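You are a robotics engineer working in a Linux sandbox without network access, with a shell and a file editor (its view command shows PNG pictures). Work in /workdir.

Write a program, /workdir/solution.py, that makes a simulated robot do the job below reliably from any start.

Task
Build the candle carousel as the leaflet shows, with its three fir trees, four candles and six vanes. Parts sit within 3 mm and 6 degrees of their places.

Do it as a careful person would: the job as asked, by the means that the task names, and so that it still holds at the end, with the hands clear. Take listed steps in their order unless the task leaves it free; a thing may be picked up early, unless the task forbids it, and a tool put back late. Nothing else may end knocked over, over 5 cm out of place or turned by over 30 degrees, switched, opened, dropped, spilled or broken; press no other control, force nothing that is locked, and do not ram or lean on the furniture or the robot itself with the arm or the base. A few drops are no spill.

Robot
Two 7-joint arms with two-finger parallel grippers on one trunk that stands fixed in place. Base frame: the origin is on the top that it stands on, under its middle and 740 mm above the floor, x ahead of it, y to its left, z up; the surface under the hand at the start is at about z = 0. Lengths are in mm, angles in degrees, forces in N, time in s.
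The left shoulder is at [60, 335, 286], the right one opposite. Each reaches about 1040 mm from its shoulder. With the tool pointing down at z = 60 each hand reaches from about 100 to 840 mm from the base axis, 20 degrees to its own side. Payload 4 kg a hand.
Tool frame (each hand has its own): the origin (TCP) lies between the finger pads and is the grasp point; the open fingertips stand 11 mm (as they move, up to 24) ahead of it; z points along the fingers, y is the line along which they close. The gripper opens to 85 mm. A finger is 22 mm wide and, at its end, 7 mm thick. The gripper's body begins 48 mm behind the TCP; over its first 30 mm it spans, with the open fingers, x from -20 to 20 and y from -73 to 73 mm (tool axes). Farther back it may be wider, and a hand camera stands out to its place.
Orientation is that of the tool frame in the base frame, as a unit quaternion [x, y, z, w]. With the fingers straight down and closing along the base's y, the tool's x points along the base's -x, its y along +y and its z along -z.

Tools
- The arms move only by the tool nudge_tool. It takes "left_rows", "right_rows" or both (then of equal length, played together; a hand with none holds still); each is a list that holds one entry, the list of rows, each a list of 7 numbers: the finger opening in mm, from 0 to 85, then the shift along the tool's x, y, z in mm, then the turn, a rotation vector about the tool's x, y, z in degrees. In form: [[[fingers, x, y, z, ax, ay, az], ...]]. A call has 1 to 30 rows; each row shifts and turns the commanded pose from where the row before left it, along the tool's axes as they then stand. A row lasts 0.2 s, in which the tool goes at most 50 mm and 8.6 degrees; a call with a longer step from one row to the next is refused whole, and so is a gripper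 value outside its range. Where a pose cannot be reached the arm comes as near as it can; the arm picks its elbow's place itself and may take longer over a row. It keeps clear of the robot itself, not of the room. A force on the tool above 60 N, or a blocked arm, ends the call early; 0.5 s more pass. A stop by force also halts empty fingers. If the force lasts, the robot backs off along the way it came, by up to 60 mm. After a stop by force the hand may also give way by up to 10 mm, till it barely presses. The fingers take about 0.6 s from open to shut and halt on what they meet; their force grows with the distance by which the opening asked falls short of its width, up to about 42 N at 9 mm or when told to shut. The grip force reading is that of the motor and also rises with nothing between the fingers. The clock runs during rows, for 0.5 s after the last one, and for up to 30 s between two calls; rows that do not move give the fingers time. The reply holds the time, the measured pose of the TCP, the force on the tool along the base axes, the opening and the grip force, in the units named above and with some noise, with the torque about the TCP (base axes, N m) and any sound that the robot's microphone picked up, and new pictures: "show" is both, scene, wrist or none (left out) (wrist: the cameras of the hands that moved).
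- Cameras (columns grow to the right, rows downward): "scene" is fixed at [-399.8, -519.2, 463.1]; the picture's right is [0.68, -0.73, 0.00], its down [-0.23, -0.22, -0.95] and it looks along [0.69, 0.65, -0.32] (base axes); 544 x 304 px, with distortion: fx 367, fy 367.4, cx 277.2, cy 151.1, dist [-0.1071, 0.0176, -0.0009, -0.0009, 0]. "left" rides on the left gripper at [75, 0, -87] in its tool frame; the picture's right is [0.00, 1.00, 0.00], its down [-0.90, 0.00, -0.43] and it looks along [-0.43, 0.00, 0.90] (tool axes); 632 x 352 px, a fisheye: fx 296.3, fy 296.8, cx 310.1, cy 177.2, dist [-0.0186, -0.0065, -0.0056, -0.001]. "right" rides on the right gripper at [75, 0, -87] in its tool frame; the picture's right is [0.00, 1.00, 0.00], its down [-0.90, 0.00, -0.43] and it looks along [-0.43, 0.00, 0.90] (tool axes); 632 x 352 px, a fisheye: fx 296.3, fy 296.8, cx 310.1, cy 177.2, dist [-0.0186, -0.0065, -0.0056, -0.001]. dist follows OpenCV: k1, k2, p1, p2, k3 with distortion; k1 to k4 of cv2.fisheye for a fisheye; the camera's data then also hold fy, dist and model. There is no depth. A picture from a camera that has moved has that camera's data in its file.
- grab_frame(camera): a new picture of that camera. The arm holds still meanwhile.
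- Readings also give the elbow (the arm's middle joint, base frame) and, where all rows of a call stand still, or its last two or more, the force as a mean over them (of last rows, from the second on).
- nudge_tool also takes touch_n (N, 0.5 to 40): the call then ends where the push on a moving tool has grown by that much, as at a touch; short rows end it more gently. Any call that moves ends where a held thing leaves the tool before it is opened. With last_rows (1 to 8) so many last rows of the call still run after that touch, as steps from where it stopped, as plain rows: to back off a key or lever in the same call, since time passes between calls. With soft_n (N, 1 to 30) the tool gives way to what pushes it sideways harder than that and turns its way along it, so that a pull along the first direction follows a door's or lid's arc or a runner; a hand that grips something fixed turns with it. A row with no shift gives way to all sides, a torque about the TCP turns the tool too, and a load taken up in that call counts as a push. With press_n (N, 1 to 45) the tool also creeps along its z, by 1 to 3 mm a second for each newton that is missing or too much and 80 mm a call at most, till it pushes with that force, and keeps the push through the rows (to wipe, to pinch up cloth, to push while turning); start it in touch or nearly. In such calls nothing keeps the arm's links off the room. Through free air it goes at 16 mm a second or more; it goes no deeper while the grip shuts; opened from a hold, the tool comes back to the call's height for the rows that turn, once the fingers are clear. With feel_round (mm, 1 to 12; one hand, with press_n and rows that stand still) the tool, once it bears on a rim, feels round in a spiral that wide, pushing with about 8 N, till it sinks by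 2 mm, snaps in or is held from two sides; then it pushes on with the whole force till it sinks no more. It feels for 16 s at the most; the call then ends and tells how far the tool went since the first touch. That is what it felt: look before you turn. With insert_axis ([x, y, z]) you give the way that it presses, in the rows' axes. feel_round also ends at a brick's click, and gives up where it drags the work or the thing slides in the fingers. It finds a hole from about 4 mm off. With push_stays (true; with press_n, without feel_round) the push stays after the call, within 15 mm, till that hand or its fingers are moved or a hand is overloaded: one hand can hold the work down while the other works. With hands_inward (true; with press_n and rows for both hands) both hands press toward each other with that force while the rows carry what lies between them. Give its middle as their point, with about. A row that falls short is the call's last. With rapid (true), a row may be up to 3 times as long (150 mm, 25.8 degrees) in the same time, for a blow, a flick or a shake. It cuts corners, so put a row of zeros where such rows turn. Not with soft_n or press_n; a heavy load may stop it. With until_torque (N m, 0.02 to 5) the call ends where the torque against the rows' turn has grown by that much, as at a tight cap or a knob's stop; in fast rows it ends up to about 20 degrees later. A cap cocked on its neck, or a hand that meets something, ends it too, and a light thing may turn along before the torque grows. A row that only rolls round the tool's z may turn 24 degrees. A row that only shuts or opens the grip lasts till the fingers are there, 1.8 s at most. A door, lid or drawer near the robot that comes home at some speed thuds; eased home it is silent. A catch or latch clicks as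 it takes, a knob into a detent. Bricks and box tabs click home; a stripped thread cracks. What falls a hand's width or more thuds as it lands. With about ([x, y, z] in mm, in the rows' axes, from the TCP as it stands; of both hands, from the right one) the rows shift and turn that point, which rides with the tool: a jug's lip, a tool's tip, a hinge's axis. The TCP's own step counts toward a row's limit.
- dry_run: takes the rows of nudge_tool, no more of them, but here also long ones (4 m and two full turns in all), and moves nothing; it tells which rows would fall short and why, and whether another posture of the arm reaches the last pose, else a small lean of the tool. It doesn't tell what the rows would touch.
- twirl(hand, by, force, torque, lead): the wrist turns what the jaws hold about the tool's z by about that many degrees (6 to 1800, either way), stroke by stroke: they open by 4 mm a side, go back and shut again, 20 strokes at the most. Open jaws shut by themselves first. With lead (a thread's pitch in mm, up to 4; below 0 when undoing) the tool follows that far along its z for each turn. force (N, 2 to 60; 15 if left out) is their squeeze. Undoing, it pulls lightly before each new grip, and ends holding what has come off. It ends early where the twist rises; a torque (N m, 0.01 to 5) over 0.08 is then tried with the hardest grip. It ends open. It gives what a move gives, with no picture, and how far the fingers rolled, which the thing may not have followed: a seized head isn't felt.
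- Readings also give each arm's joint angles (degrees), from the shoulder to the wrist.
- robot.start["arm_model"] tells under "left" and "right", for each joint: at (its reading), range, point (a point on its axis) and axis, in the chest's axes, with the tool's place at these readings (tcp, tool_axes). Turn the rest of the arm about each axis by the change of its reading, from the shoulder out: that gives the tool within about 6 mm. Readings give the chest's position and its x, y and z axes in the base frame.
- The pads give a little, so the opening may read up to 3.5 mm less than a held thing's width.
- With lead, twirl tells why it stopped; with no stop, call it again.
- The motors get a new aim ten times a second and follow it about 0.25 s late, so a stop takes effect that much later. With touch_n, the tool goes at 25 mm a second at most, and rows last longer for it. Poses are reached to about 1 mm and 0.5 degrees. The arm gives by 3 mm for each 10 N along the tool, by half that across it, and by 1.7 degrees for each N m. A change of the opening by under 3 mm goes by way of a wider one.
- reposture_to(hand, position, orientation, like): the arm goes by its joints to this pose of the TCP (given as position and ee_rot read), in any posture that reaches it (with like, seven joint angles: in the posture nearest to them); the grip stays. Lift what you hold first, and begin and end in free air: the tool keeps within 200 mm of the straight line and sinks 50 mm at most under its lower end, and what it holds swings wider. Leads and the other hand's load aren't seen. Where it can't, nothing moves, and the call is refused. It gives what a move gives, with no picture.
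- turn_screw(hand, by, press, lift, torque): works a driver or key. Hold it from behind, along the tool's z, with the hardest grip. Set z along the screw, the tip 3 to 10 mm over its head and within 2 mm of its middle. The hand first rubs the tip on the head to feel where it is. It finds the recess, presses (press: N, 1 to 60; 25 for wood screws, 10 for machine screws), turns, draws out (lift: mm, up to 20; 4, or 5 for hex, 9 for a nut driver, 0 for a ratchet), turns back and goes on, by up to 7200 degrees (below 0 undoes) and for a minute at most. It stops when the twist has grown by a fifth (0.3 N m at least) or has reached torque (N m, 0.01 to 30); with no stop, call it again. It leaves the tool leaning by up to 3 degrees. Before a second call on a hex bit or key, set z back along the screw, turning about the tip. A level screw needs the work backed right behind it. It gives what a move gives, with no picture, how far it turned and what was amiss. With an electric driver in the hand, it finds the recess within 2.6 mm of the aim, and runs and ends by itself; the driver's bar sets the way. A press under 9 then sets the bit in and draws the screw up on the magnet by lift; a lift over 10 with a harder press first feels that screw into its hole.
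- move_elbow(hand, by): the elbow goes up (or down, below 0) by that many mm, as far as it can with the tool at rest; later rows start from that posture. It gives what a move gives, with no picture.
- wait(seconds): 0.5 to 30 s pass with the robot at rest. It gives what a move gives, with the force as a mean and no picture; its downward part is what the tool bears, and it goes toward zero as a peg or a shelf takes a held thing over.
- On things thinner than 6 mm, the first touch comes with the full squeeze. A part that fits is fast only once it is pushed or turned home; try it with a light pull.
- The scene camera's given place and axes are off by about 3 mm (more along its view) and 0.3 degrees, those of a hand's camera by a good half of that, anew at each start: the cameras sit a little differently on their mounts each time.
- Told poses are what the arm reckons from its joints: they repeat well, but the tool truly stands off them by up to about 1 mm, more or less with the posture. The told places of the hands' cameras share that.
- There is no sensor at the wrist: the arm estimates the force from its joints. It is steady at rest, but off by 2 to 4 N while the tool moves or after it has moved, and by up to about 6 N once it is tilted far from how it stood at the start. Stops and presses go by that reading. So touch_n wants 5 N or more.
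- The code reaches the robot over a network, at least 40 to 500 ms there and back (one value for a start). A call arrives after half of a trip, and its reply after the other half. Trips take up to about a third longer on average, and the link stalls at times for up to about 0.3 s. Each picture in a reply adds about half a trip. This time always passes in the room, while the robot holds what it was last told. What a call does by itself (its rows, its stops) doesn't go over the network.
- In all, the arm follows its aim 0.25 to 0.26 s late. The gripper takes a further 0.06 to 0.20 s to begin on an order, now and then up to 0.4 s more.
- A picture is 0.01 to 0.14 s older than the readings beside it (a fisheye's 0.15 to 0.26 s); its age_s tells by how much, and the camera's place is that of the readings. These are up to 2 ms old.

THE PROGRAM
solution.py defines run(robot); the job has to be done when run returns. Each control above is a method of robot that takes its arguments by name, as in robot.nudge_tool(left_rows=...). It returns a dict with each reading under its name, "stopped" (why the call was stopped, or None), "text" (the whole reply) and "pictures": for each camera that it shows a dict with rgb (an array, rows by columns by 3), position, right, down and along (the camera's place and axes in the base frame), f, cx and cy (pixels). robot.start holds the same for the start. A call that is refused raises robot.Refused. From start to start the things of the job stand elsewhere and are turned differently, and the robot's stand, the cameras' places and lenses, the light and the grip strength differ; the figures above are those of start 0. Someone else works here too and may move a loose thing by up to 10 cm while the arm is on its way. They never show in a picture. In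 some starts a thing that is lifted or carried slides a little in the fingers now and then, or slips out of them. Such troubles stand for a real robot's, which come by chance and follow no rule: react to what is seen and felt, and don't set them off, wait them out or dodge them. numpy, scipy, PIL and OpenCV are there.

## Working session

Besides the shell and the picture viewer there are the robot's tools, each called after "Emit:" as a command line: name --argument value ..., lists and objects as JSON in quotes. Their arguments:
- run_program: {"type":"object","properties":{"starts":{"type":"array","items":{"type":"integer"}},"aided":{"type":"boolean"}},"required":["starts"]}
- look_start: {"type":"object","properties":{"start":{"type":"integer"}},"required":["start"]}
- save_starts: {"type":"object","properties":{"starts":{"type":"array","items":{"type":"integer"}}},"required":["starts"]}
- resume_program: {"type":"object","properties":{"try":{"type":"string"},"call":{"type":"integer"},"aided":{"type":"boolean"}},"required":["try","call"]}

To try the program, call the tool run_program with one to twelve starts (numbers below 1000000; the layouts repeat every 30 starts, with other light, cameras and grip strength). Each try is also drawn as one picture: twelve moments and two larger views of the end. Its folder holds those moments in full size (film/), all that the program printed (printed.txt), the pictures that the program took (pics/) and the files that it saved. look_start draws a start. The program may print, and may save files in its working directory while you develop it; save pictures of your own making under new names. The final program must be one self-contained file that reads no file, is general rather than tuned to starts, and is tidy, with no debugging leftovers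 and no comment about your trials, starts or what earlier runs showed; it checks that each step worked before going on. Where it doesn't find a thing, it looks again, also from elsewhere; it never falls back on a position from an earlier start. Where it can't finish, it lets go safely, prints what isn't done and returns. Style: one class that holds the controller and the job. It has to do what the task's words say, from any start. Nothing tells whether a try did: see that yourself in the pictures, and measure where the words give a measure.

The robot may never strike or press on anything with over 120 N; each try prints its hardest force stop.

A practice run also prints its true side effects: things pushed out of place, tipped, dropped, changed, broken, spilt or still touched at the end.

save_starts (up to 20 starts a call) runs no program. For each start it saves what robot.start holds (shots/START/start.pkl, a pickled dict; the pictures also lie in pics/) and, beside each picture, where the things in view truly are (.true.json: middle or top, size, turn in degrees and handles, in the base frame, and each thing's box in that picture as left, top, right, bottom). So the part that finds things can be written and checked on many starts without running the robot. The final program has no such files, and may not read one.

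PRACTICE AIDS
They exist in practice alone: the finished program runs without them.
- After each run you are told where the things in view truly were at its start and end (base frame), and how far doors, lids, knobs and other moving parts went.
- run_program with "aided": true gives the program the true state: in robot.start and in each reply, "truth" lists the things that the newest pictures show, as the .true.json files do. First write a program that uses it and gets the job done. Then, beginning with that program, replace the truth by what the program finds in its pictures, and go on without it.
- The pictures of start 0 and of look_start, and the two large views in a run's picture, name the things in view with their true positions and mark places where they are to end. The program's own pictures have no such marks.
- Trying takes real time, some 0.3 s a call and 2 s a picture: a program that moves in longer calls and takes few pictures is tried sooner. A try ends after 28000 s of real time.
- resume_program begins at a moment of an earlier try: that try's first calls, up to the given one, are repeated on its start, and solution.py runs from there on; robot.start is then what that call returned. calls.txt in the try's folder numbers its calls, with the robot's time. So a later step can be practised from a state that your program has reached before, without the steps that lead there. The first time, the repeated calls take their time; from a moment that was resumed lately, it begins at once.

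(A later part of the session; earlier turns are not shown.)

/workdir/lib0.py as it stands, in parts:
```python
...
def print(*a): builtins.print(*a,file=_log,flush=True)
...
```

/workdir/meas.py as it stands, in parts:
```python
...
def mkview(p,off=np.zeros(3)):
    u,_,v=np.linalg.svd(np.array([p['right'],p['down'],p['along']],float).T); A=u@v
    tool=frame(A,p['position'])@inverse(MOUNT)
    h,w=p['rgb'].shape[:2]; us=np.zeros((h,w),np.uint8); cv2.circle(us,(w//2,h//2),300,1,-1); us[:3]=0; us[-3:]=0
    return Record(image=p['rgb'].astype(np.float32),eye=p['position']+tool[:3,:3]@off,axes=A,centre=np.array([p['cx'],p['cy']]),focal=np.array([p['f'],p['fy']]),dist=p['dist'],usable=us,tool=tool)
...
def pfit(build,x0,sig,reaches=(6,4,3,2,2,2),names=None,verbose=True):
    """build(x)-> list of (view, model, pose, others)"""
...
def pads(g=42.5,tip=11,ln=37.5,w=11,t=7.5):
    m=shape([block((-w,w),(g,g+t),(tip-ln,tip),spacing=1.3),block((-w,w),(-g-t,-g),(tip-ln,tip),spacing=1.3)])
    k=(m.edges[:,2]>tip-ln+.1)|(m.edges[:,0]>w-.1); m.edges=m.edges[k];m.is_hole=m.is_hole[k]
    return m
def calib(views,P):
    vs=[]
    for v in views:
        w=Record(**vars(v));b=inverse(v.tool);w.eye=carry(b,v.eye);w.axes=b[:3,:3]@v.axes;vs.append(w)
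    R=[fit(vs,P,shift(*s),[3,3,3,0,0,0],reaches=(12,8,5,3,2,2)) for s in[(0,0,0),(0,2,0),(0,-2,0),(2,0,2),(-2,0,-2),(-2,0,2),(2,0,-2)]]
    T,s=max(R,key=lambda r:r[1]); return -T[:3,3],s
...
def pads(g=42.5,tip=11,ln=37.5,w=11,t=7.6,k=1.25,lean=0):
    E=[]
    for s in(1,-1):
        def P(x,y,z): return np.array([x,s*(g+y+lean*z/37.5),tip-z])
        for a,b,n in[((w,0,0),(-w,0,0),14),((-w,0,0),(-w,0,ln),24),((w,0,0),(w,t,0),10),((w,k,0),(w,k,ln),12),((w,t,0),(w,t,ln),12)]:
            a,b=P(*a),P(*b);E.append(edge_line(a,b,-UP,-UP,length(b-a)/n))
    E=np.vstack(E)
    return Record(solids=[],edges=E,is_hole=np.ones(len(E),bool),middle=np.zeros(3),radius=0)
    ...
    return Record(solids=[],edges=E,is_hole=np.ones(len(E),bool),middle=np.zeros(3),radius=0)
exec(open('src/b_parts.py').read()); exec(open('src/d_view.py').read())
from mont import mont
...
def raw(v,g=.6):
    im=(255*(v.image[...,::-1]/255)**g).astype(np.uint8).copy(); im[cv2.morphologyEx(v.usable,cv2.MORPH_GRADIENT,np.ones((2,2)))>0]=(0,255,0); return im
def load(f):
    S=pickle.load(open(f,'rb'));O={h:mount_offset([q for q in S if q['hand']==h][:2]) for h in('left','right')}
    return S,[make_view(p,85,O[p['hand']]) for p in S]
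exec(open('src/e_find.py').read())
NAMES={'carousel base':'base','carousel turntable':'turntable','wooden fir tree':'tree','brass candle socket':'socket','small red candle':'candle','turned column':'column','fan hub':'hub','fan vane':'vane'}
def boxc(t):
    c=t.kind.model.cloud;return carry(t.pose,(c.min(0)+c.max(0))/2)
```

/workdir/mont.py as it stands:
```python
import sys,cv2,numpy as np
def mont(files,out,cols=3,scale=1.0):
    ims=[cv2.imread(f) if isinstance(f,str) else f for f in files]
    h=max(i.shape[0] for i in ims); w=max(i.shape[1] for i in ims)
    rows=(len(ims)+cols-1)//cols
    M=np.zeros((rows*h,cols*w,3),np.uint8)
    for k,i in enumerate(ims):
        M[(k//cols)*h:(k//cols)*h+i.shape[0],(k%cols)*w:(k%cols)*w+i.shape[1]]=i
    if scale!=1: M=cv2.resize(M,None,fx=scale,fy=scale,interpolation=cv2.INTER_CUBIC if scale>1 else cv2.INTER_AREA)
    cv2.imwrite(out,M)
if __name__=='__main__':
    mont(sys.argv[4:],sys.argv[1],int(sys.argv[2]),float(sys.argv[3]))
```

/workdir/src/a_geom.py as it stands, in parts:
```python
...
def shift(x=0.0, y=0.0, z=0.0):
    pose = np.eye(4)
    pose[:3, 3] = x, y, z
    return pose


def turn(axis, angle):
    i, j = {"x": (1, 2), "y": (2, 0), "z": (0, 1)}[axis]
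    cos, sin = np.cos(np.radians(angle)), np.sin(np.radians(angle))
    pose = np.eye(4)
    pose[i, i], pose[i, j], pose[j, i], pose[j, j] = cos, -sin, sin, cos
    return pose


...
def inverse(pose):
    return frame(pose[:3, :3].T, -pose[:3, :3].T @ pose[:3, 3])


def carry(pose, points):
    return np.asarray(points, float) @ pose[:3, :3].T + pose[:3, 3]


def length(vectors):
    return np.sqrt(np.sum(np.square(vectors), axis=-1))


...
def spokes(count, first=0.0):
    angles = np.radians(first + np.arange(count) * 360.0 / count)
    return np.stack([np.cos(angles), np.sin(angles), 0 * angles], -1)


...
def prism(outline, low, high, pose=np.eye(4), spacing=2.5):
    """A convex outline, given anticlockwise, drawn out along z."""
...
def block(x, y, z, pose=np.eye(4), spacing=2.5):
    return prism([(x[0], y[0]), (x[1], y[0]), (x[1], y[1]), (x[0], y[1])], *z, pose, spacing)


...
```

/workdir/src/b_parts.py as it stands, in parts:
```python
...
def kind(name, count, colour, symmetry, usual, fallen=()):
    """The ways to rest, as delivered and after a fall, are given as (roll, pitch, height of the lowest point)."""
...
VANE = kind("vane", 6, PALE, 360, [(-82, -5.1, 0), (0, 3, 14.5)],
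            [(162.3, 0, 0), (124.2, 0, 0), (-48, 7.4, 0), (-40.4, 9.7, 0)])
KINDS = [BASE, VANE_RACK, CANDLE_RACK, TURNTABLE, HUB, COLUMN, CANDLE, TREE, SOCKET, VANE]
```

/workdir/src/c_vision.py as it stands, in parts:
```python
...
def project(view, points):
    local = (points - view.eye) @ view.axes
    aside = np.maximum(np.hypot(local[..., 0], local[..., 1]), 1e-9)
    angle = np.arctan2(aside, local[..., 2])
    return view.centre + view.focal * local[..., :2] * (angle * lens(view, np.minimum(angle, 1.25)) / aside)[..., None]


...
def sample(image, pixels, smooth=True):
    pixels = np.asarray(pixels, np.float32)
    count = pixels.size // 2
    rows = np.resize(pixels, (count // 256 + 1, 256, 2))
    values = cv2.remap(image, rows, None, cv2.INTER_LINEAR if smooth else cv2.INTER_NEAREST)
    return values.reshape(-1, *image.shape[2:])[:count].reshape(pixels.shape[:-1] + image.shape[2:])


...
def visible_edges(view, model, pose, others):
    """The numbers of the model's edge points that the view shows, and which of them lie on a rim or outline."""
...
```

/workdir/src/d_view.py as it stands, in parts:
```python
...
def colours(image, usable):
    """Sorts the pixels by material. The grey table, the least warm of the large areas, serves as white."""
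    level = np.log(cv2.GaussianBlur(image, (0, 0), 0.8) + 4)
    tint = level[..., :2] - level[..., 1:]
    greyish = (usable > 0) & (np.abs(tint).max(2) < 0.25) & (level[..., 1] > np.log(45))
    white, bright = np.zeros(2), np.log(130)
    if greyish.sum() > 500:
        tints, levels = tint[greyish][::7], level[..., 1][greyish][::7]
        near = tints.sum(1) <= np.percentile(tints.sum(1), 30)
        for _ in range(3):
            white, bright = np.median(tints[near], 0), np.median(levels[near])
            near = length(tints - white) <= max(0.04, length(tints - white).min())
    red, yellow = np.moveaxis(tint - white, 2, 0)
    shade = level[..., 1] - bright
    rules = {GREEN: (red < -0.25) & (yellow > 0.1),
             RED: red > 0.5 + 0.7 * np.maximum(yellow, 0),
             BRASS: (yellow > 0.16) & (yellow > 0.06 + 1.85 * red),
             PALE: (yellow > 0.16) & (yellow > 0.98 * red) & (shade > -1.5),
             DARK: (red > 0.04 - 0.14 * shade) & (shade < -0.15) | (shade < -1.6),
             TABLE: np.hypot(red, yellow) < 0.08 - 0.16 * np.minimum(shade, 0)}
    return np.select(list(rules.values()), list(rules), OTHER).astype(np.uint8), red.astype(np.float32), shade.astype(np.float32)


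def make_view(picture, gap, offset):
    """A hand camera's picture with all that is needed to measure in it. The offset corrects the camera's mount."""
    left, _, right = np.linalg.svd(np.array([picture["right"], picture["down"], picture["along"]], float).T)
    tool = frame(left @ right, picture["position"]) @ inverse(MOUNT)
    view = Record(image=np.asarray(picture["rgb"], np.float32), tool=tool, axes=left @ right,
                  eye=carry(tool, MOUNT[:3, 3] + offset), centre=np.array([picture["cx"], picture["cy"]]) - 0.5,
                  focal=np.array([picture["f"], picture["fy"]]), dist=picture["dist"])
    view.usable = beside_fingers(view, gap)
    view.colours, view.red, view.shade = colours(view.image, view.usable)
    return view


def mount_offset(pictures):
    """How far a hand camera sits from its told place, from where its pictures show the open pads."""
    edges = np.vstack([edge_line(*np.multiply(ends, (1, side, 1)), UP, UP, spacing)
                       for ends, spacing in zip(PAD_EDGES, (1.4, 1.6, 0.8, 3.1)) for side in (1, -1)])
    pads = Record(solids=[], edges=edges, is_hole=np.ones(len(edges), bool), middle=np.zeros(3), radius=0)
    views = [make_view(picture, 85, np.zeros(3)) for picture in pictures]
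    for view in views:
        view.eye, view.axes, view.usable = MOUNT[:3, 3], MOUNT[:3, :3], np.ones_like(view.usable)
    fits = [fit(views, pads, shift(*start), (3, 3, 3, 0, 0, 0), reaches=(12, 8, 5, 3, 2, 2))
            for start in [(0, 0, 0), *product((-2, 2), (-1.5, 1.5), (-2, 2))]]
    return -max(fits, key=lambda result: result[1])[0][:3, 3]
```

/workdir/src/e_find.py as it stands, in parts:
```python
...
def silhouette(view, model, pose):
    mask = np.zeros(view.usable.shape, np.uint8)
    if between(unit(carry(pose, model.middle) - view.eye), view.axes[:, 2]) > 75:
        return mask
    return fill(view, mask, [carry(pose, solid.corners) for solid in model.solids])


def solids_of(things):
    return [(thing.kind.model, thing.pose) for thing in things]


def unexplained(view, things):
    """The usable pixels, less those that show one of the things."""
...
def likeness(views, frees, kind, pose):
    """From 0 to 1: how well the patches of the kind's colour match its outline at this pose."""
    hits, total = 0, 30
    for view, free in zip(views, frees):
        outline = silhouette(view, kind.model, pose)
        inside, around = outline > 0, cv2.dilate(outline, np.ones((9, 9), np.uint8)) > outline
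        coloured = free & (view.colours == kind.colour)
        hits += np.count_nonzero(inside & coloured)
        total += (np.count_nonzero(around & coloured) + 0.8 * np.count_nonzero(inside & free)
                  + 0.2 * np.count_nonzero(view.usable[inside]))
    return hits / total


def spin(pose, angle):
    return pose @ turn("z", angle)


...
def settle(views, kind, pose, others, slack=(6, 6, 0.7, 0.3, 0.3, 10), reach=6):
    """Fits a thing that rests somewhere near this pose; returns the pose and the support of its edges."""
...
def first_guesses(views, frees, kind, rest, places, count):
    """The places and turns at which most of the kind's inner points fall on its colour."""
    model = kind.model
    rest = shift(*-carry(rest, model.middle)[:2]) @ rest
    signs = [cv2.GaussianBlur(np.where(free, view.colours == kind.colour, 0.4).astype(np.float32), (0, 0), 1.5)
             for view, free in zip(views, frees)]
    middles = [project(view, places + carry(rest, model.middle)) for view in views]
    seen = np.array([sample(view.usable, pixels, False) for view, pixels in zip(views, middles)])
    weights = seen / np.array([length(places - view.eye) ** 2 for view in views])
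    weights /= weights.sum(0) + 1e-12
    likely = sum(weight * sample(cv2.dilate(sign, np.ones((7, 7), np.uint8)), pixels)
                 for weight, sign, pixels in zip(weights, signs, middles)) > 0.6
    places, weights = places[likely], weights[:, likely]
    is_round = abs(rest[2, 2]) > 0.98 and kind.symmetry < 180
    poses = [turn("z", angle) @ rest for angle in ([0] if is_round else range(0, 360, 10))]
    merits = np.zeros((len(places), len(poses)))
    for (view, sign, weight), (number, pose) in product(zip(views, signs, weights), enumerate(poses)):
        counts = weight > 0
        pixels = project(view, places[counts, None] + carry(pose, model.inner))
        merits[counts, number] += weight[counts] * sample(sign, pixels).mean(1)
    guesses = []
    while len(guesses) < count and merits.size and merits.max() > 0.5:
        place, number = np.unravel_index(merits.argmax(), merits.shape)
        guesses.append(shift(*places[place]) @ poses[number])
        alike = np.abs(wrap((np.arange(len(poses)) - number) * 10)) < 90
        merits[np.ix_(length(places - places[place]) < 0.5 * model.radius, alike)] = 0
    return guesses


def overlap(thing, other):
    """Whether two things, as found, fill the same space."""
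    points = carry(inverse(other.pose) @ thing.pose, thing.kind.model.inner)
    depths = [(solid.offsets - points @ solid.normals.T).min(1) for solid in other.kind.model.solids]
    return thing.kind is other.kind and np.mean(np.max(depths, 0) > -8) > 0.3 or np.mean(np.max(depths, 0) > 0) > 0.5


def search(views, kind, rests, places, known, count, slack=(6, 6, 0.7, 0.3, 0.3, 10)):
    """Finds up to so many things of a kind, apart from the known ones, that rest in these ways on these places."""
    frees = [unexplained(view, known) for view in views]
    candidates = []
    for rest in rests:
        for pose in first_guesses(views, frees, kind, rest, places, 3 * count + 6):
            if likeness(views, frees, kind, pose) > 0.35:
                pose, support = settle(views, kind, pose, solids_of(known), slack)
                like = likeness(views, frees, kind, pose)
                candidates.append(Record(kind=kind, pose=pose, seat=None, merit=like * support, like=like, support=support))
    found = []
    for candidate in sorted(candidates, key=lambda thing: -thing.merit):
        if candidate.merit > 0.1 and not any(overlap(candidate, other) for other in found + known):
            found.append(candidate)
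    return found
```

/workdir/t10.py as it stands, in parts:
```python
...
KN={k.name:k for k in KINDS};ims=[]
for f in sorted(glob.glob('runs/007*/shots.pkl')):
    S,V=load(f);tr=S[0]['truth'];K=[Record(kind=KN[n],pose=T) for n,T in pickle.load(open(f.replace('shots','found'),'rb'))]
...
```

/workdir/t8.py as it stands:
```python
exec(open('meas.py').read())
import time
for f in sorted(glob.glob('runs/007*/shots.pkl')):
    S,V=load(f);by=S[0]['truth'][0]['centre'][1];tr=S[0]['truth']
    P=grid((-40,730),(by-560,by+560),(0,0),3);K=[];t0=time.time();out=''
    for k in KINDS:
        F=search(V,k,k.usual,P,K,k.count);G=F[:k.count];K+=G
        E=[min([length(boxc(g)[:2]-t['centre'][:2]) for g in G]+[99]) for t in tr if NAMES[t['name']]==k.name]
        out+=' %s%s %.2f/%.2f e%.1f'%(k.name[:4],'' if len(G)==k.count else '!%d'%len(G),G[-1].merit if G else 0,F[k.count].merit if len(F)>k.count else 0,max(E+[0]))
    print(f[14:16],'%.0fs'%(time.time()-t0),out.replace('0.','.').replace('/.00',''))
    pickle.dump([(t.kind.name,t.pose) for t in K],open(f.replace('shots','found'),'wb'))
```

View /workdir/v/a.png

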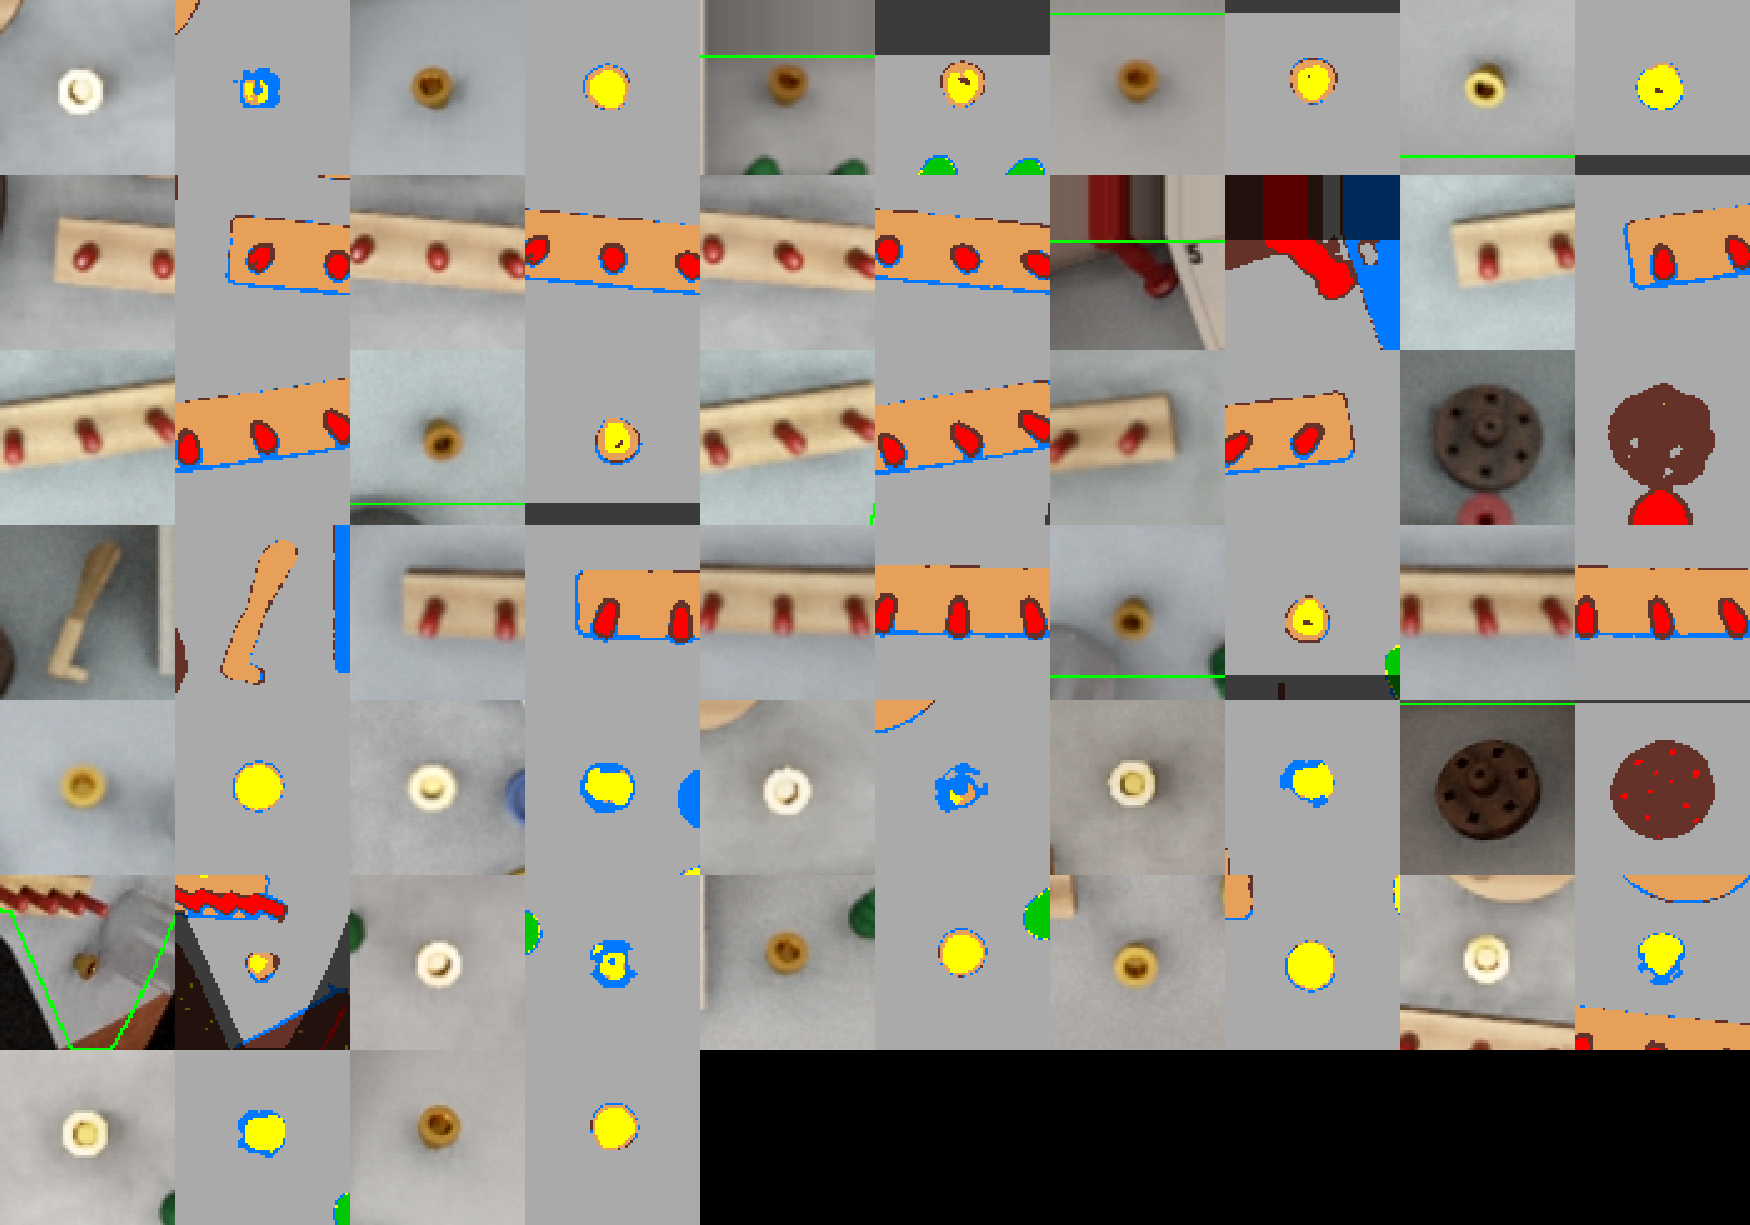

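```bash
cd /workdir && python3 - <<'EOF'
s=open('src/d_view.py').read()
i=s.index('    rules = {');j=s.index('def make_view')
s=s[:i]+'''    grey = np.hypot(red, yellow) < 0.08 - 0.16 * np.minimum(shade, 0)

    def with_fringe(patch):
        return (cv2.blur(patch.astype(np.float32), (3, 3)) > 0.25) & ~grey | patch & (shade > 0)

    rules = {GREEN: with_fringe((red < -0.25) & (yellow > 0.1)),
             RED: with_fringe(red > 0.45 + 0.7 * np.maximum(yellow, 0)),
             BRASS: with_fringe((yellow > 0.16) & (yellow > 0.08 + 1.85 * red)
                                | (shade > 0.35) & (red < 0.05) & (yellow > 0.05)),
             PALE: (yellow > 0.16) & (yellow > 0.98 * red) & (shade > -1.5),
             DARK: (red > 0.04 - 0.12 * shade) & (shade < -0.15) | (shade < -1.6),
             TABLE: grey}
    return np.select(list(rules.values()), list(rules), OTHER).astype(np.uint8), red, shade


'''+s[j:]
s=s.replace("white, bright = np.zeros(2), np.log(130)","white, bright = np.zeros(2, np.float32), np.median(level)")
open('src/d_view.py','w').write(s)
s=open('src/e_find.py').read()
i=s.index('def overlap')
s=s[:i]+'''def search(views, kind, rests, places, known, count, slack=(6, 6, 0.7, 0.3, 0.3, 10)):
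    """Finds up to so many things of a kind, apart from the known ones, that rest in these ways on these places."""
    frees = [unexplained(view, known) for view in views]
    candidates = [settle(views, kind, pose, solids_of(known), slack)
                  for rest in rests for pose in first_guesses(views, frees, kind, rest, places, 4 * count + 12)
                  if likeness(views, frees, kind, pose) > 0.33]
    found = []
    while candidates and len(found) < count+1:
        merits = [support * likeness(views, frees, kind, pose) for pose, support in candidates]
        if max(merits) < 0.1:
            break
        found.append(Record(kind=kind, pose=candidates.pop(np.argmax(merits))[0], seat=None,merit=max(merits)))
        frees = [free & unexplained(view, found[-1:]) for view, free in zip(views, frees)]
    return found


'''
s=s.replace('''        pixels = project(view, places[counts, None] + carry(pose, model.inner))
        merits[counts, number] += weight[counts] * sample(sign, pixels).mean(1)''','''        pixels = project(view, places[counts, None] + carry(pose, probes))
        merits[counts, number] += weight[counts] * (sample(sign, pixels) @ worth)''')
s=s.replace('''    merits = np.zeros((len(places), len(poses)))
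''','''    outward = spokes(12) @ rest[:3, :3]
    probes = np.vstack([model.inner, model.cloud[(model.cloud @ outward.T).argmax(0)] + 9 * outward])
    worth = np.repeat([1 / len(model.inner), -0.6 / len(outward)], [len(model.inner), len(outward)])
    merits = np.zeros((len(places), len(poses)))
''').replace("merits.max() > 0.5","merits.max() > 0.45").replace("fall on its colour.","fall on its colour, and few around it.")
open('src/e_find.py','w').write(s)
EOF
python3 t8.py
```

```text
0/ 16s  base .59 e.6 vane .56/.17 e.0 cand .42/.12 e.0 turn .61 e1.1 hub .57/.15 e1.4 colu .54 e1.3 cand!0 .00 e99.0 tree .47 e3.9 sock .34/.29 e3.7 vane .49/.18 e1.3
10 12s  base .80 e1.6 vane .75/.12 e.0 cand .64/.11 e.0 turn .78 e1.0 hub .65/.14 e2.0 colu .53 e1.8 cand!0 .00 e99.0 tree .38 e1.3 sock .34/.27 e99.0 vane .64/.17 e2.0
12 13s  base .68 e2.7 vane .63/.31 e.0 cand .64/.18 e.0 turn .77 e3.9 hub .61/.18 e3.4 colu!0 .00 e99.0 cand!1 .51 e99.0 tree .35 e4.1 sock .46/.27 e4.5 vane .52/.20 e4.1
16 15s  base .75 e2.1 vane .63/.26 e.0 cand .56/.15 e.0 turn .79 e1.5 hub .60/.31 e.7 colu .59 e1.5 cand!0 .00 e99.0 tree .52 e1.7 sock .29/.26 e2.9 vane .48/.19 e1.0
18 14s  base .81 e3.5 vane .64/.27 e.0 cand .61/.14 e.0 turn .81 e3.9 hub .67/.28 e4.5 colu .72 e4.8 cand!0 .00 e99.0 tree .50 e3.8 sock .45/.36 e99.0 vane .55/.18 e3.7
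21 13s  base .79 e.8 vane .79/.20 e.0 cand .59/.13 e.0 turn .80 e1.1 hub .71/.13 e1.2 colu .75/.16 e1.2 cand!1 .19 e99.0 tree .56 e2.1 sock .50/.46 e99.0 vane .50 e.3
24 12s  base .62 e5.0 vane .73/.30 e.0 cand .46/.14 e.0 turn .67 e3.6 hub .60/.19 e2.6 colu .68 e2.3 cand!1 .14 e99.0 tree .34 e3.1 sock .38/.28 e3.6 vane .47/.28 e2.4
26 11s  base .82 e1.4 vane .81/.31 e.0 cand .63/.13 e.0 turn .86 e1.9 hub .55/.19 e1.5 colu .76 e.9 cand!0 .00 e99.0 tree .63 e2.4 sock .58/.58 e99.0 vane .56/.26 e1.9
29 13s  base .72 e2.1 vane .65/.23 e.0 cand .66/.11 e.0 turn .80 e1.7 hub .74/.15 e.5 colu .74 e.1 cand!1 .14 e99.0 tree .27 e3.0 sock .28/.17 e99.0 vane .61 e1.8
5/ 13s  base .71 e1.2 vane .73/.26 e.0 cand .66/.12 e.0 turn .60 e1.6 hub .65/.30 e.9 colu .73 e2.1 cand!0 .00 e99.0 tree .58 e1.2 sock .61/.52 e99.0 vane .60/.20 e.2
8/ 11s  base .83 e2.2 vane .80 e.0 cand .64/.16 e.0 turn .82 e1.5 hub .70/.30 e1.6 colu .58 e1.0 cand!0 .00 e99.0 tree .55 e2.0 sock .38/.27 e2.3 vane .38/.11 e3.1
9/ 11s  base .73 e2.6 vane .65/.24 e.0 cand .50 e.0 turn .52 e1.7 hub .66/.19 e3.9 colu .61 e3.2 cand!1 .40 e99.0 tree .36 e2.7 sock .28/.25 e4.9 vane .56/.42 e3.5
```

```bash
cd /workdir && cat > t1.py <<'EOF'
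exec(open('meas.py').read())
KN={k.name:k for k in KINDS}
for f in sorted(glob.glob('runs/007*/shots.pkl')):
    S=pickle.load(open(f,'rb'));tr=S[0]['truth'];K=[Record(kind=KN[n],pose=T) for n,T in pickle.load(open(f.replace('shots','found'),'rb'))]
    P=[q for q in S if q['hand']=='left'][:2]
    E=[(g.kind.name,boxc(g)[:2],min([boxc(g)[:2]-t['centre'][:2] for t in tr if NAMES[t['name']]==g.kind.name],key=length)) for g in K if 'rack' not in g.kind.name and g.kind is not VANE]
    print(f[14:16],tr[0]['centre'][1],mount_offset(P)-calib([mkview(q) for q in P],pads())[0],np.median([e for n,p,e in E],0),[(n,p.round()) for n,p,e in E if length(e)>20])
EOF
python3 t1.py
```

```text
0/ 181.0 [-0.06 -0.49 -0.23] [0.57 0.38] []
10 -46.0 [ 2.64  1.11 -1.99] [-0.09 -0.96] [('socket', array([389., -46.]))]
12 -50.0 [0.   1.43 1.96] [ 3.8  -0.34] []
16 251.0 [-0.9   0.99 -1.22] [ 1.04 -1.05] []
18 436.0 [-2.18 -1.41 -0.9 ] [-2.99  2.51] [('socket', array([382., 437.]))]
21 81.0 [-0.4   0.13 -1.52] [0.81 0.58] [('candle', array([ 303., -480.])), ('socket', array([348.,  83.]))]
24 -66.0 [-1.33 -1.48 -0.38] [0.02 2.37] [('candle', array([ 355., -628.]))]
26 547.0 [0.05 0.17 0.07] [1.92 0.24] [('socket', array([363., 545.]))]
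29 88.0 [-1.75 -0.93  0.01] [-1.01  1.54] [('candle', array([ 309., -473.])), ('socket', array([ 232., -415.]))]
5/ 353.0 [-1.78  1.19  1.08] [-0.08  0.62] [('socket', array([393., 351.]))]
8/ -47.0 [ 1.57 -0.8   0.2 ] [1.29 0.64] []
9/ 105.0 [-1.87  0.87 -1.73] [-1.88 -1.38] []
```

```bash
cd /workdir && python3 - <<'EOF'
s=open('src/d_view.py').read()
s=s.replace("(1, side, 1)), UP, UP, spacing)","(1, side, 1)), -UP, -UP, spacing)")
open('src/d_view.py','w').write(s)
s=open('src/e_find.py').read()
s=s.replace("kind.colour, 0.4)","kind.colour, 0.25)").replace("merits.max() > 0.45","merits.max() > 0.33")
s=s.replace('''def search(''','''def buried(model, pose, things):
    """Whether the model would lie inside one of the things for the most part."""
    for thing in things:
        points = carry(inverse(thing.pose) @ pose, model.inner)
        if any((points @ solid.normals.T < solid.offsets).all(1).mean() > 0.45 for solid in thing.kind.model.solids):
            return True
    return False


def search(''').replace("if likeness(views, frees, kind, pose) > 0.33]","if not buried(kind.model, pose, known) and likeness(views, frees, kind, pose) > 0.33]")
open('src/e_find.py','w').write(s)
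EOF
python3 t8.py
```

```text
0/ 13s  base .70 e.3 vane .66/.16 e.0 cand .45/.13 e.0 turn .75 e.7 hub .65/.15 e.5 colu .58 e.7 cand .37 e6.7 tree .57 e1.8 sock .41/.28 e1.6 vane .51/.38 e1.2
10 11s  base .80 e.5 vane .79/.23 e.0 cand .52/.15 e.0 turn .83 e1.1 hub .71/.11 e.5 colu .74/.15 e.4 cand .39 e1.6 tree .40 e1.8 sock .26/.19 e99.0 vane .65/.18 e.3
12 11s  base .76 e1.0 vane .67/.37 e.0 cand .64/.17 e.0 turn .82 e1.9 hub .69/.13 e1.5 colu .18/.12 e99.0 cand!3 .14 e99.0 tree .42 e2.3 sock .50/.27 e2.5 vane .65/.22 e1.9
16 12s  base .79 e1.7 vane .67/.24 e.0 cand .47/.11 e.0 turn .77 e1.6 hub .61/.30 e1.3 colu .61 e.5 cand!3 .41 e49.5 tree .51 e2.9 sock .39/.26 e2.4 vane .48/.18 e.9
18 13s  base .80 e1.6 vane .64/.30 e.0 cand .58/.14 e.0 turn .79/.13 e2.0 hub .67/.30 e2.4 colu .71 e2.7 cand .11 e49.9 tree .53 e1.9 sock .34/.24 e1.9 vane .56/.25 e1.4
21 13s  base .81 e1.0 vane .80/.20 e.0 cand .62/.13 e.0 turn .84 e1.1 hub .72/.14 e1.1 colu .74/.16 e1.3 cand .57/.17 e2.1 tree .60/.17 e1.0 sock .53/.28 e1.5 vane .53/.11 e.9
24 11s  base .80 e2.6 vane .82/.29 e.0 cand .57/.14 e.0 turn .80 e3.3 hub .75/.17 e2.3 colu .78/.15 e2.5 cand .40/.14 e5.1 tree .43/.16 e4.8 sock .52/.28 e3.3 vane .56/.23 e2.3
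26 10s  base .79 e1.1 vane .81/.26 e.0 cand .64/.15 e.0 turn .84 e1.8 hub .56/.21 e1.5 colu .76 e.9 cand .57 e2.9 tree .66 e2.3 sock .59/.28 e2.1 vane .54/.26 e1.8
29 13s  base .80 e1.2 vane .66/.22 e.0 cand .67/.12 e.0 turn .84 e.2 hub .76/.15 e.9 colu .76/.14 e1.3 cand .45/.14 e1.5 tree .28 e1.4 sock .29/.25 e99.0 vane .60/.11 e2.5
5/ 11s  base .85 e1.1 vane .79/.30 e.0 cand .69/.14 e.0 turn .72 e1.7 hub .71/.29 e1.2 colu .78 e1.3 cand .52 e1.2 tree .63 e1.2 sock .56/.25 e1.3 vane .61/.24 e.9
8/ 10s  base .73 e1.2 vane .86/.11 e.0 cand .61/.16 e.0 turn .80 e1.0 hub .71 e.4 colu .67 e.6 cand .46 e1.1 tree .52 e1.1 sock .40/.25 e1.1 vane .38/.25 e.5
9/ 11s  base .87 e1.1 vane .69/.26 e.0 cand .49/.10 e.0 turn .68 e.3 hub .74/.23 e2.0 colu .69/.19 e2.0 cand .37 e.6 tree .47 e1.3 sock .36/.27 e1.6 vane .58/.42 e1.8
```

```bash
cd /workdir && python3 - <<'EOF'
s=open('src/e_find.py').read()
i=s.index('    hits, total = 0, 30');j=s.index('def spin')
s=s[:i]+'''    counts = np.array([0, 30, 0, 10.0])
    for view, free in zip(views, frees):
        outline = silhouette(view, kind.model, pose)
        inside = outline > 0
        around = cv2.dilate(outline, np.ones((11, 11), np.uint8)) > cv2.dilate(outline, np.ones((5, 5), np.uint8))
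        coloured = free & (view.colours == kind.colour)
        counts += [np.count_nonzero(inside & coloured),
                   0.8 * np.count_nonzero(inside & free) + 0.2 * np.count_nonzero(view.usable[inside]),
                   np.count_nonzero(around & coloured), np.count_nonzero(around & free)]
    hits, area, spills, ring = counts
    return hits / area * (1 - spills / ring) ** 2


'''+s[j:]
s=s.replace("likeness(views, frees, kind, pose) > 0.33","likeness(views, frees, kind, pose) > 0.25").replace("merits.max() > 0.33","merits.max() > 0.3").replace("middles)) > 0.6","middles)) > 0.5")
open('src/e_find.py','w').write(s)
s=open('src/d_view.py').read()
s=s.replace("red > 0.45 + 0.7 * np.maximum(yellow, 0)","red > 0.25 + 0.7 * np.maximum(yellow, 0) - 0.15 * np.minimum(shade, -0.3)")
open('src/d_view.py','w').write(s)
EOF
python3 t8.py
```

```text
0/ 15s  base .66 e.3 vane .65/.16 e.0 cand .45 e.0 turn .75 e.7 hub .67 e.5 colu .62 e.7 cand .42 e6.7 tree .58 e1.8 sock .41/.18 e1.6 vane .52/.41 e1.2
10 12s  base .78 e.5 vane .77/.16 e.0 cand .53 e.0 turn .82 e1.1 hub .71 e.5 colu .77/.12 e.4 cand!3 .34 e48.6 tree .41 e1.8 sock .18/.26 e99.0 vane .70/.14 e.3
12 12s  base .75 e1.1 vane .67/.24 e.0 cand .63 e.0 turn .80 e1.9 hub .70 e1.5 colu .28/.18 e1.7 cand .52 e2.5 tree .42 e2.3 sock .55/.20 e2.5 vane .67/.20 e1.9
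16 14s  base .79 e1.6 vane .66/.23 e.0 cand .47 e.0 turn .77 e1.6 hub .60/.18 e1.3 colu .64 e.5 cand .51 e2.6 tree .52 e2.9 sock .39/.16 e2.4 vane .51/.14 e.9
18 13s  base .79 e1.6 vane .63/.22 e.0 cand .58 e.0 turn .79/.13 e2.0 hub .67/.22 e2.4 colu .74/.10 e2.7 cand .42 e1.7 tree .53 e1.9 sock .33/.18 e1.9 vane .59/.26 e1.4
21 13s  base .78 e.9 vane .79/.13 e.0 cand .62 e.0 turn .84 e1.1 hub .73/.10 e1.1 colu .77/.13 e1.3 cand .66/.14 e2.1 tree .60/.17 e1.0 sock .53/.24 e1.5 vane .56/.10 e.9
24 12s  base .80 e2.8 vane .80/.30 e.0 cand .57 e.0 turn .80 e3.3 hub .76/.13 e2.3 colu .80/.12 e2.5 cand .46/.12 e5.1 tree .43/.15 e4.8 sock .57/.18 e3.3 vane .57/.20 e2.3
26 12s  base .79 e.6 vane .82/.14 e.0 cand .63 e.0 turn .84 e1.8 hub .61 e1.5 colu .80/.15 e.8 cand .62 e2.9 tree .67 e2.3 sock .60/.18 e2.1 vane .56/.28 e1.8
29 15s  base .78 e1.2 vane .67/.14 e.0 cand .68 e.0 turn .84/.13 e.2 hub .76 e.9 colu .80/.12 e1.3 cand .48/.11 e1.5 tree .28 e1.4 sock .22/.33 e99.0 vane .63/.10 e2.5
5/ 15s  base .82/.13 e1.1 vane .80/.28 e.0 cand .69 e.0 turn .72 e1.7 hub .68/.16 e1.2 colu .82 e1.3 cand .58 e1.2 tree .64 e1.2 sock .60/.15 e1.3 vane .63/.24 e.9
8/ 13s  base .82 e.6 vane .87 e.0 cand .62 e.0 turn .80 e1.0 hub .72 e.4 colu .68/.11 e.6 cand .53 e1.1 tree .57 e1.1 sock .38/.17 e1.1 vane .40/.28 e.5
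9/ 14s  base .87 e1.1 vane .68/.24 e.0 cand .49 e.0 turn .68 e.3 hub .75 e2.0 colu .71/.15 e2.0 cand .42 e.6 tree .48 e1.3 sock .36/.18 e1.6 vane .59/.45 e1.8
```

```bash
cd /workdir && cat > src/f_room.py <<'EOF'
def warmer_beyond(views, places, direction):
    """From 0 to 1 for each place: how clearly the grey table gives way to something warmer there. Unseen is nan."""
    probes = places[..., None, :] + np.array([-12, -8, -4, 4, 8, 12])[:, None] * direction
    total, weights = 0, 0
    for view in views:
        pixels = project(view, probes)
        warmth = sample(view.warmth, pixels)
        weight = sample(view.usable, pixels, False).min(-1) / length(places - view.eye) ** 4
        total = total + weight * np.tanh((warmth[..., 3:].mean(-1) - warmth[..., :3].mean(-1)) / 0.07)
        weights = weights + weight
    return total / np.where(weights > 0, weights, np.nan)


def find_wall(views, axis, across, along):
    """Where the foot of the wall runs that bounds this axis; None if the views show no such wall."""
    offsets = np.arange(*across, 3.0)
    places = offsets[:, None, None] * np.eye(3)[axis] + np.arange(*along, 10.0)[:, None] * np.eye(3)[1 - axis]
    steps = warmer_beyond(views, places, np.eye(3)[axis])
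    merits = np.nansum(steps, 1) / (np.isfinite(steps).sum(1) + 10)
    return offsets[merits.argmax()], merits.max().round(2)


def find_leaflets(views, back, side):
    xs, ys = np.arange(back - 320, back - 100, 3.0), np.arange(side - 1800, side, 6.0)
    places = xs[:, None, None] * np.eye(3)[0] + ys[:, None] * np.eye(3)[1]
    merits = ndimage.uniform_filter1d(np.nan_to_num(warmer_beyond(views, places, np.eye(3)[0])), 70, mode="constant")
    poses = []
    while merits.max() > 0.2:
        row, column = np.unravel_index(merits.argmax(), merits.shape)
        poses.append((back-xs[row], side-ys[column], merits.max().round(2)))
        merits[:, np.abs(ys - ys[column]) < 400] = 0
    return poses


EOF
sed -i 's/view.colours, view.red, view.shade = /view.colours, view.warmth = /; s/astype(np.uint8), red, shade/astype(np.uint8), red + 0.1 * shade/' src/d_view.py
echo "exec(open('src/f_room.py').read())" >> meas.py
cat > t1.py <<'EOF'
exec(open('meas.py').read())
import time
for f in sorted(glob.glob('runs/007*/shots.pkl')):
    S,V=load(f);t=time.time()
    s=find_wall(V,1,(350,1400),(100,690));b=find_wall(V,0,(600,900),(s[0]-1200,s[0]))
    print(f[14:16],np.array(s),np.array(b),np.array(find_leaflets(V,b[0],s[0])).ravel(),'%.1f'%(time.time()-t),'|',*['%d:%d,%.2f'%(s[0]-v.eye[1],w[0]-s[0],w[1]) for v in V for w in[find_wall([v],1,(v.eye[1],v.eye[1]+450),(100,690))]])
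EOF
python3 t1.py
```

```text
0/ [743.     0.77] [753.     0.57] [ 203.    594.      0.93  209.   1464.      0.87  296.    192.      0.35  317.    996.      0.24] 0.1 | 784:-337,0.24 1003:-805,0.27 1074:-807,0.28 181:-1,0.79 361:1,0.80 561:-273,0.27
10 [545.     0.81] [750.    0.6] [ 203.    594.      0.91  203.   1470.      0.85  122.    996.      0.29  305.    168.      0.28] 0.1 | 589:-295,0.24 809:-632,0.20 1029:-687,0.23 210:0,0.78 389:0,0.80
12 [542.     0.81] [750.     0.61] [ 200.    594.      0.92  200.   1470.      0.87] 0.1 | 592:-268,0.19 811:-409,0.18 1031:-695,0.25 210:0,0.77 391:1,0.80
16 [845.     0.81] [750.    0.6] [ 200.    594.      0.92  203.   1470.      0.89] 0.1 | 1034:-689,0.19 1176:-855,0.17 213:0,0.77 392:0,0.80 592:-343,0.35 812:-623,0.20
18 [1046.      0.81] [747.    0.6] [ 200.    600.      0.9   203.   1470.      0.87  257.    198.      0.29  299.   1056.      0.2 ] 0.1 | 1375:-1099,0.14 230:0,0.78 411:2,0.80 611:-413,0.21 830:-407,0.20 1051:-808,0.28
21 [695.     0.81] [696.     0.65] [ 191.    582.      0.96  200.   1470.      0.92  203.   1068.      0.24] 0.1 | 834:-798,0.28 1054:-712,0.26 233:0,0.78 413:-2,0.81 613:-271,0.18
24 [548.     0.82] [750.     0.58] [ 200.    600.      0.92  203.   1470.      0.88  236.     72.      0.29] 0.1 | 612:-306,0.12 833:-716,0.24 1052:-710,0.29 235:-1,0.78 415:-1,0.81
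26 [1142.     0.8] [747.     0.63] [ 203.    576.      0.92  197.   1470.      0.88  251.     90.      0.24  233.   1050.      0.22] 0.1 | 1471:-1180,0.14 394:1,0.80 594:-294,0.33 814:-700,0.17 1034:-695,0.23
29 [695.     0.81] [696.    0.6] [ 194.    606.      0.92  200.   1470.      0.88  269.    204.      0.34  293.   1050.      0.32] 0.1 | 827:-818,0.29 1048:-709,0.25 228:0,0.78 407:0,0.81 608:-200,0.12
5/ [944.     0.81] [750.     0.64] [ 203.   1470.      0.88  200.    606.      0.87  290.   1026.      0.25  299.    168.      0.21] 0.1 | 1031:-689,0.25 1274:-977,0.21 209:3,0.77 390:2,0.80 589:-271,0.28 809:-407,0.21
8/ [542.     0.81] [750.     0.55] [ 203.    594.      0.9   203.   1476.      0.87  257.    192.      0.2 ] 0.1 | 590:-269,0.28 810:-627,0.16 1030:-697,0.23 209:3,0.79 390:2,0.80
9/ [692.     0.82] [750.     0.61] [ 203.    594.      0.84  200.   1464.      0.78  308.    138.      0.28  305.    996.      0.2 ] 0.1 | 807:-807,0.16 1027:-802,0.29 205:1,0.79 386:0,0.81 585:-183,0.24
```

```bash
cd /workdir && cat > t11.py <<'EOF'
exec(open('meas.py').read())
def quick(solids):
    E=np.vstack([s.edges for s in solids]);C=np.vstack([s.corners for s in solids]);return Record(solids=solids,edges=E,is_hole=np.zeros(len(E),bool),middle=C.mean(0),radius=length(C-C.mean(0)).max())
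def leaf(a): return quick([prism([(0,0),(a[3],0),(a[0],a[1])],-a[2],a[2],turn('x',90),spacing=12)])
ims=[]
for st in (21,5):
    S,V=load(f'runs/007_start{st}/shots.pkl');s=find_wall(V,1,(350,1400),(100,690))[0];b=find_wall(V,0,(600,900),(s-1200,s))[0];L=min(find_leaflets(V,b,s)[:2],key=lambda l:l[1])
    st0=pickle.load(open(f'shots/{st}/start.pkl','rb'));V+=[make_view(st0['pictures'][h],85,mount_offset([st0['pictures'][h]])) for h in('left','right')]
    def build(x): return [(v,leaf(x[3:]),shift(b-x[0],s-x[1])@turn('z',x[2]),()) for v in V]
    x=pfit(build,[L[0],L[1],0,135,290,210,190],[3,10,1,20,20,3,20],reaches=(10,10,8,6,4,3,2),names='x y yaw tx tz w d')
    def sill(a): return quick([block((-100,b-a[0]),(s-a[1],s),(a[2],a[3]),spacing=10),block((-100,b-a[4]),(s-a[5],s),(a[3],700),spacing=10)])
    def build2(x): return [(v,sill(x),np.eye(4),()) for v in V if v.eye[1]>s-700]
    y=pfit(build2,[285,65,150,190,335,35],[20]*6,reaches=(14,14,10,10,8,6,4,3,2),names='x out z0 z1 fx fout')
    for v in sorted(V,key=lambda v:-v.eye[1])[:3]:
        im=raw(v,.8)
        for m,T in[(leaf(x[3:]),shift(b-x[0],s-x[1])@turn('z',x[2])),(sill(y),np.eye(4))]:
            c,o=visible_edges(v,m,T,())
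            for u in project(v,carry(T,m.edges[c,:3])): cv2.circle(im,tuple(u.round().astype(int).tolist()),1,(255,0,255),-1)
        ims.append(im)
mont(ims,'v/a.png',3)
EOF
python3 t11.py
```

```text
median 0.376 inl 0.84
x=191.27 y=586.82 yaw=-0.57 tx=146.70 tz=266.37 w=209.66 d=182.10
median 0.134 inl 0.78
x=290.32 out=36.52 z0=133.99 z1=186.26 fx=345.79 fout=36.42
median 0.401 inl 0.78
x=202.55 y=598.30 yaw=0.04 tx=148.38 tz=266.53 w=210.48 d=180.00
median 0.198 inl 0.94
x=309.25 out=83.27 z0=231.27 z1=231.35 fx=350.05 fout=83.27
```

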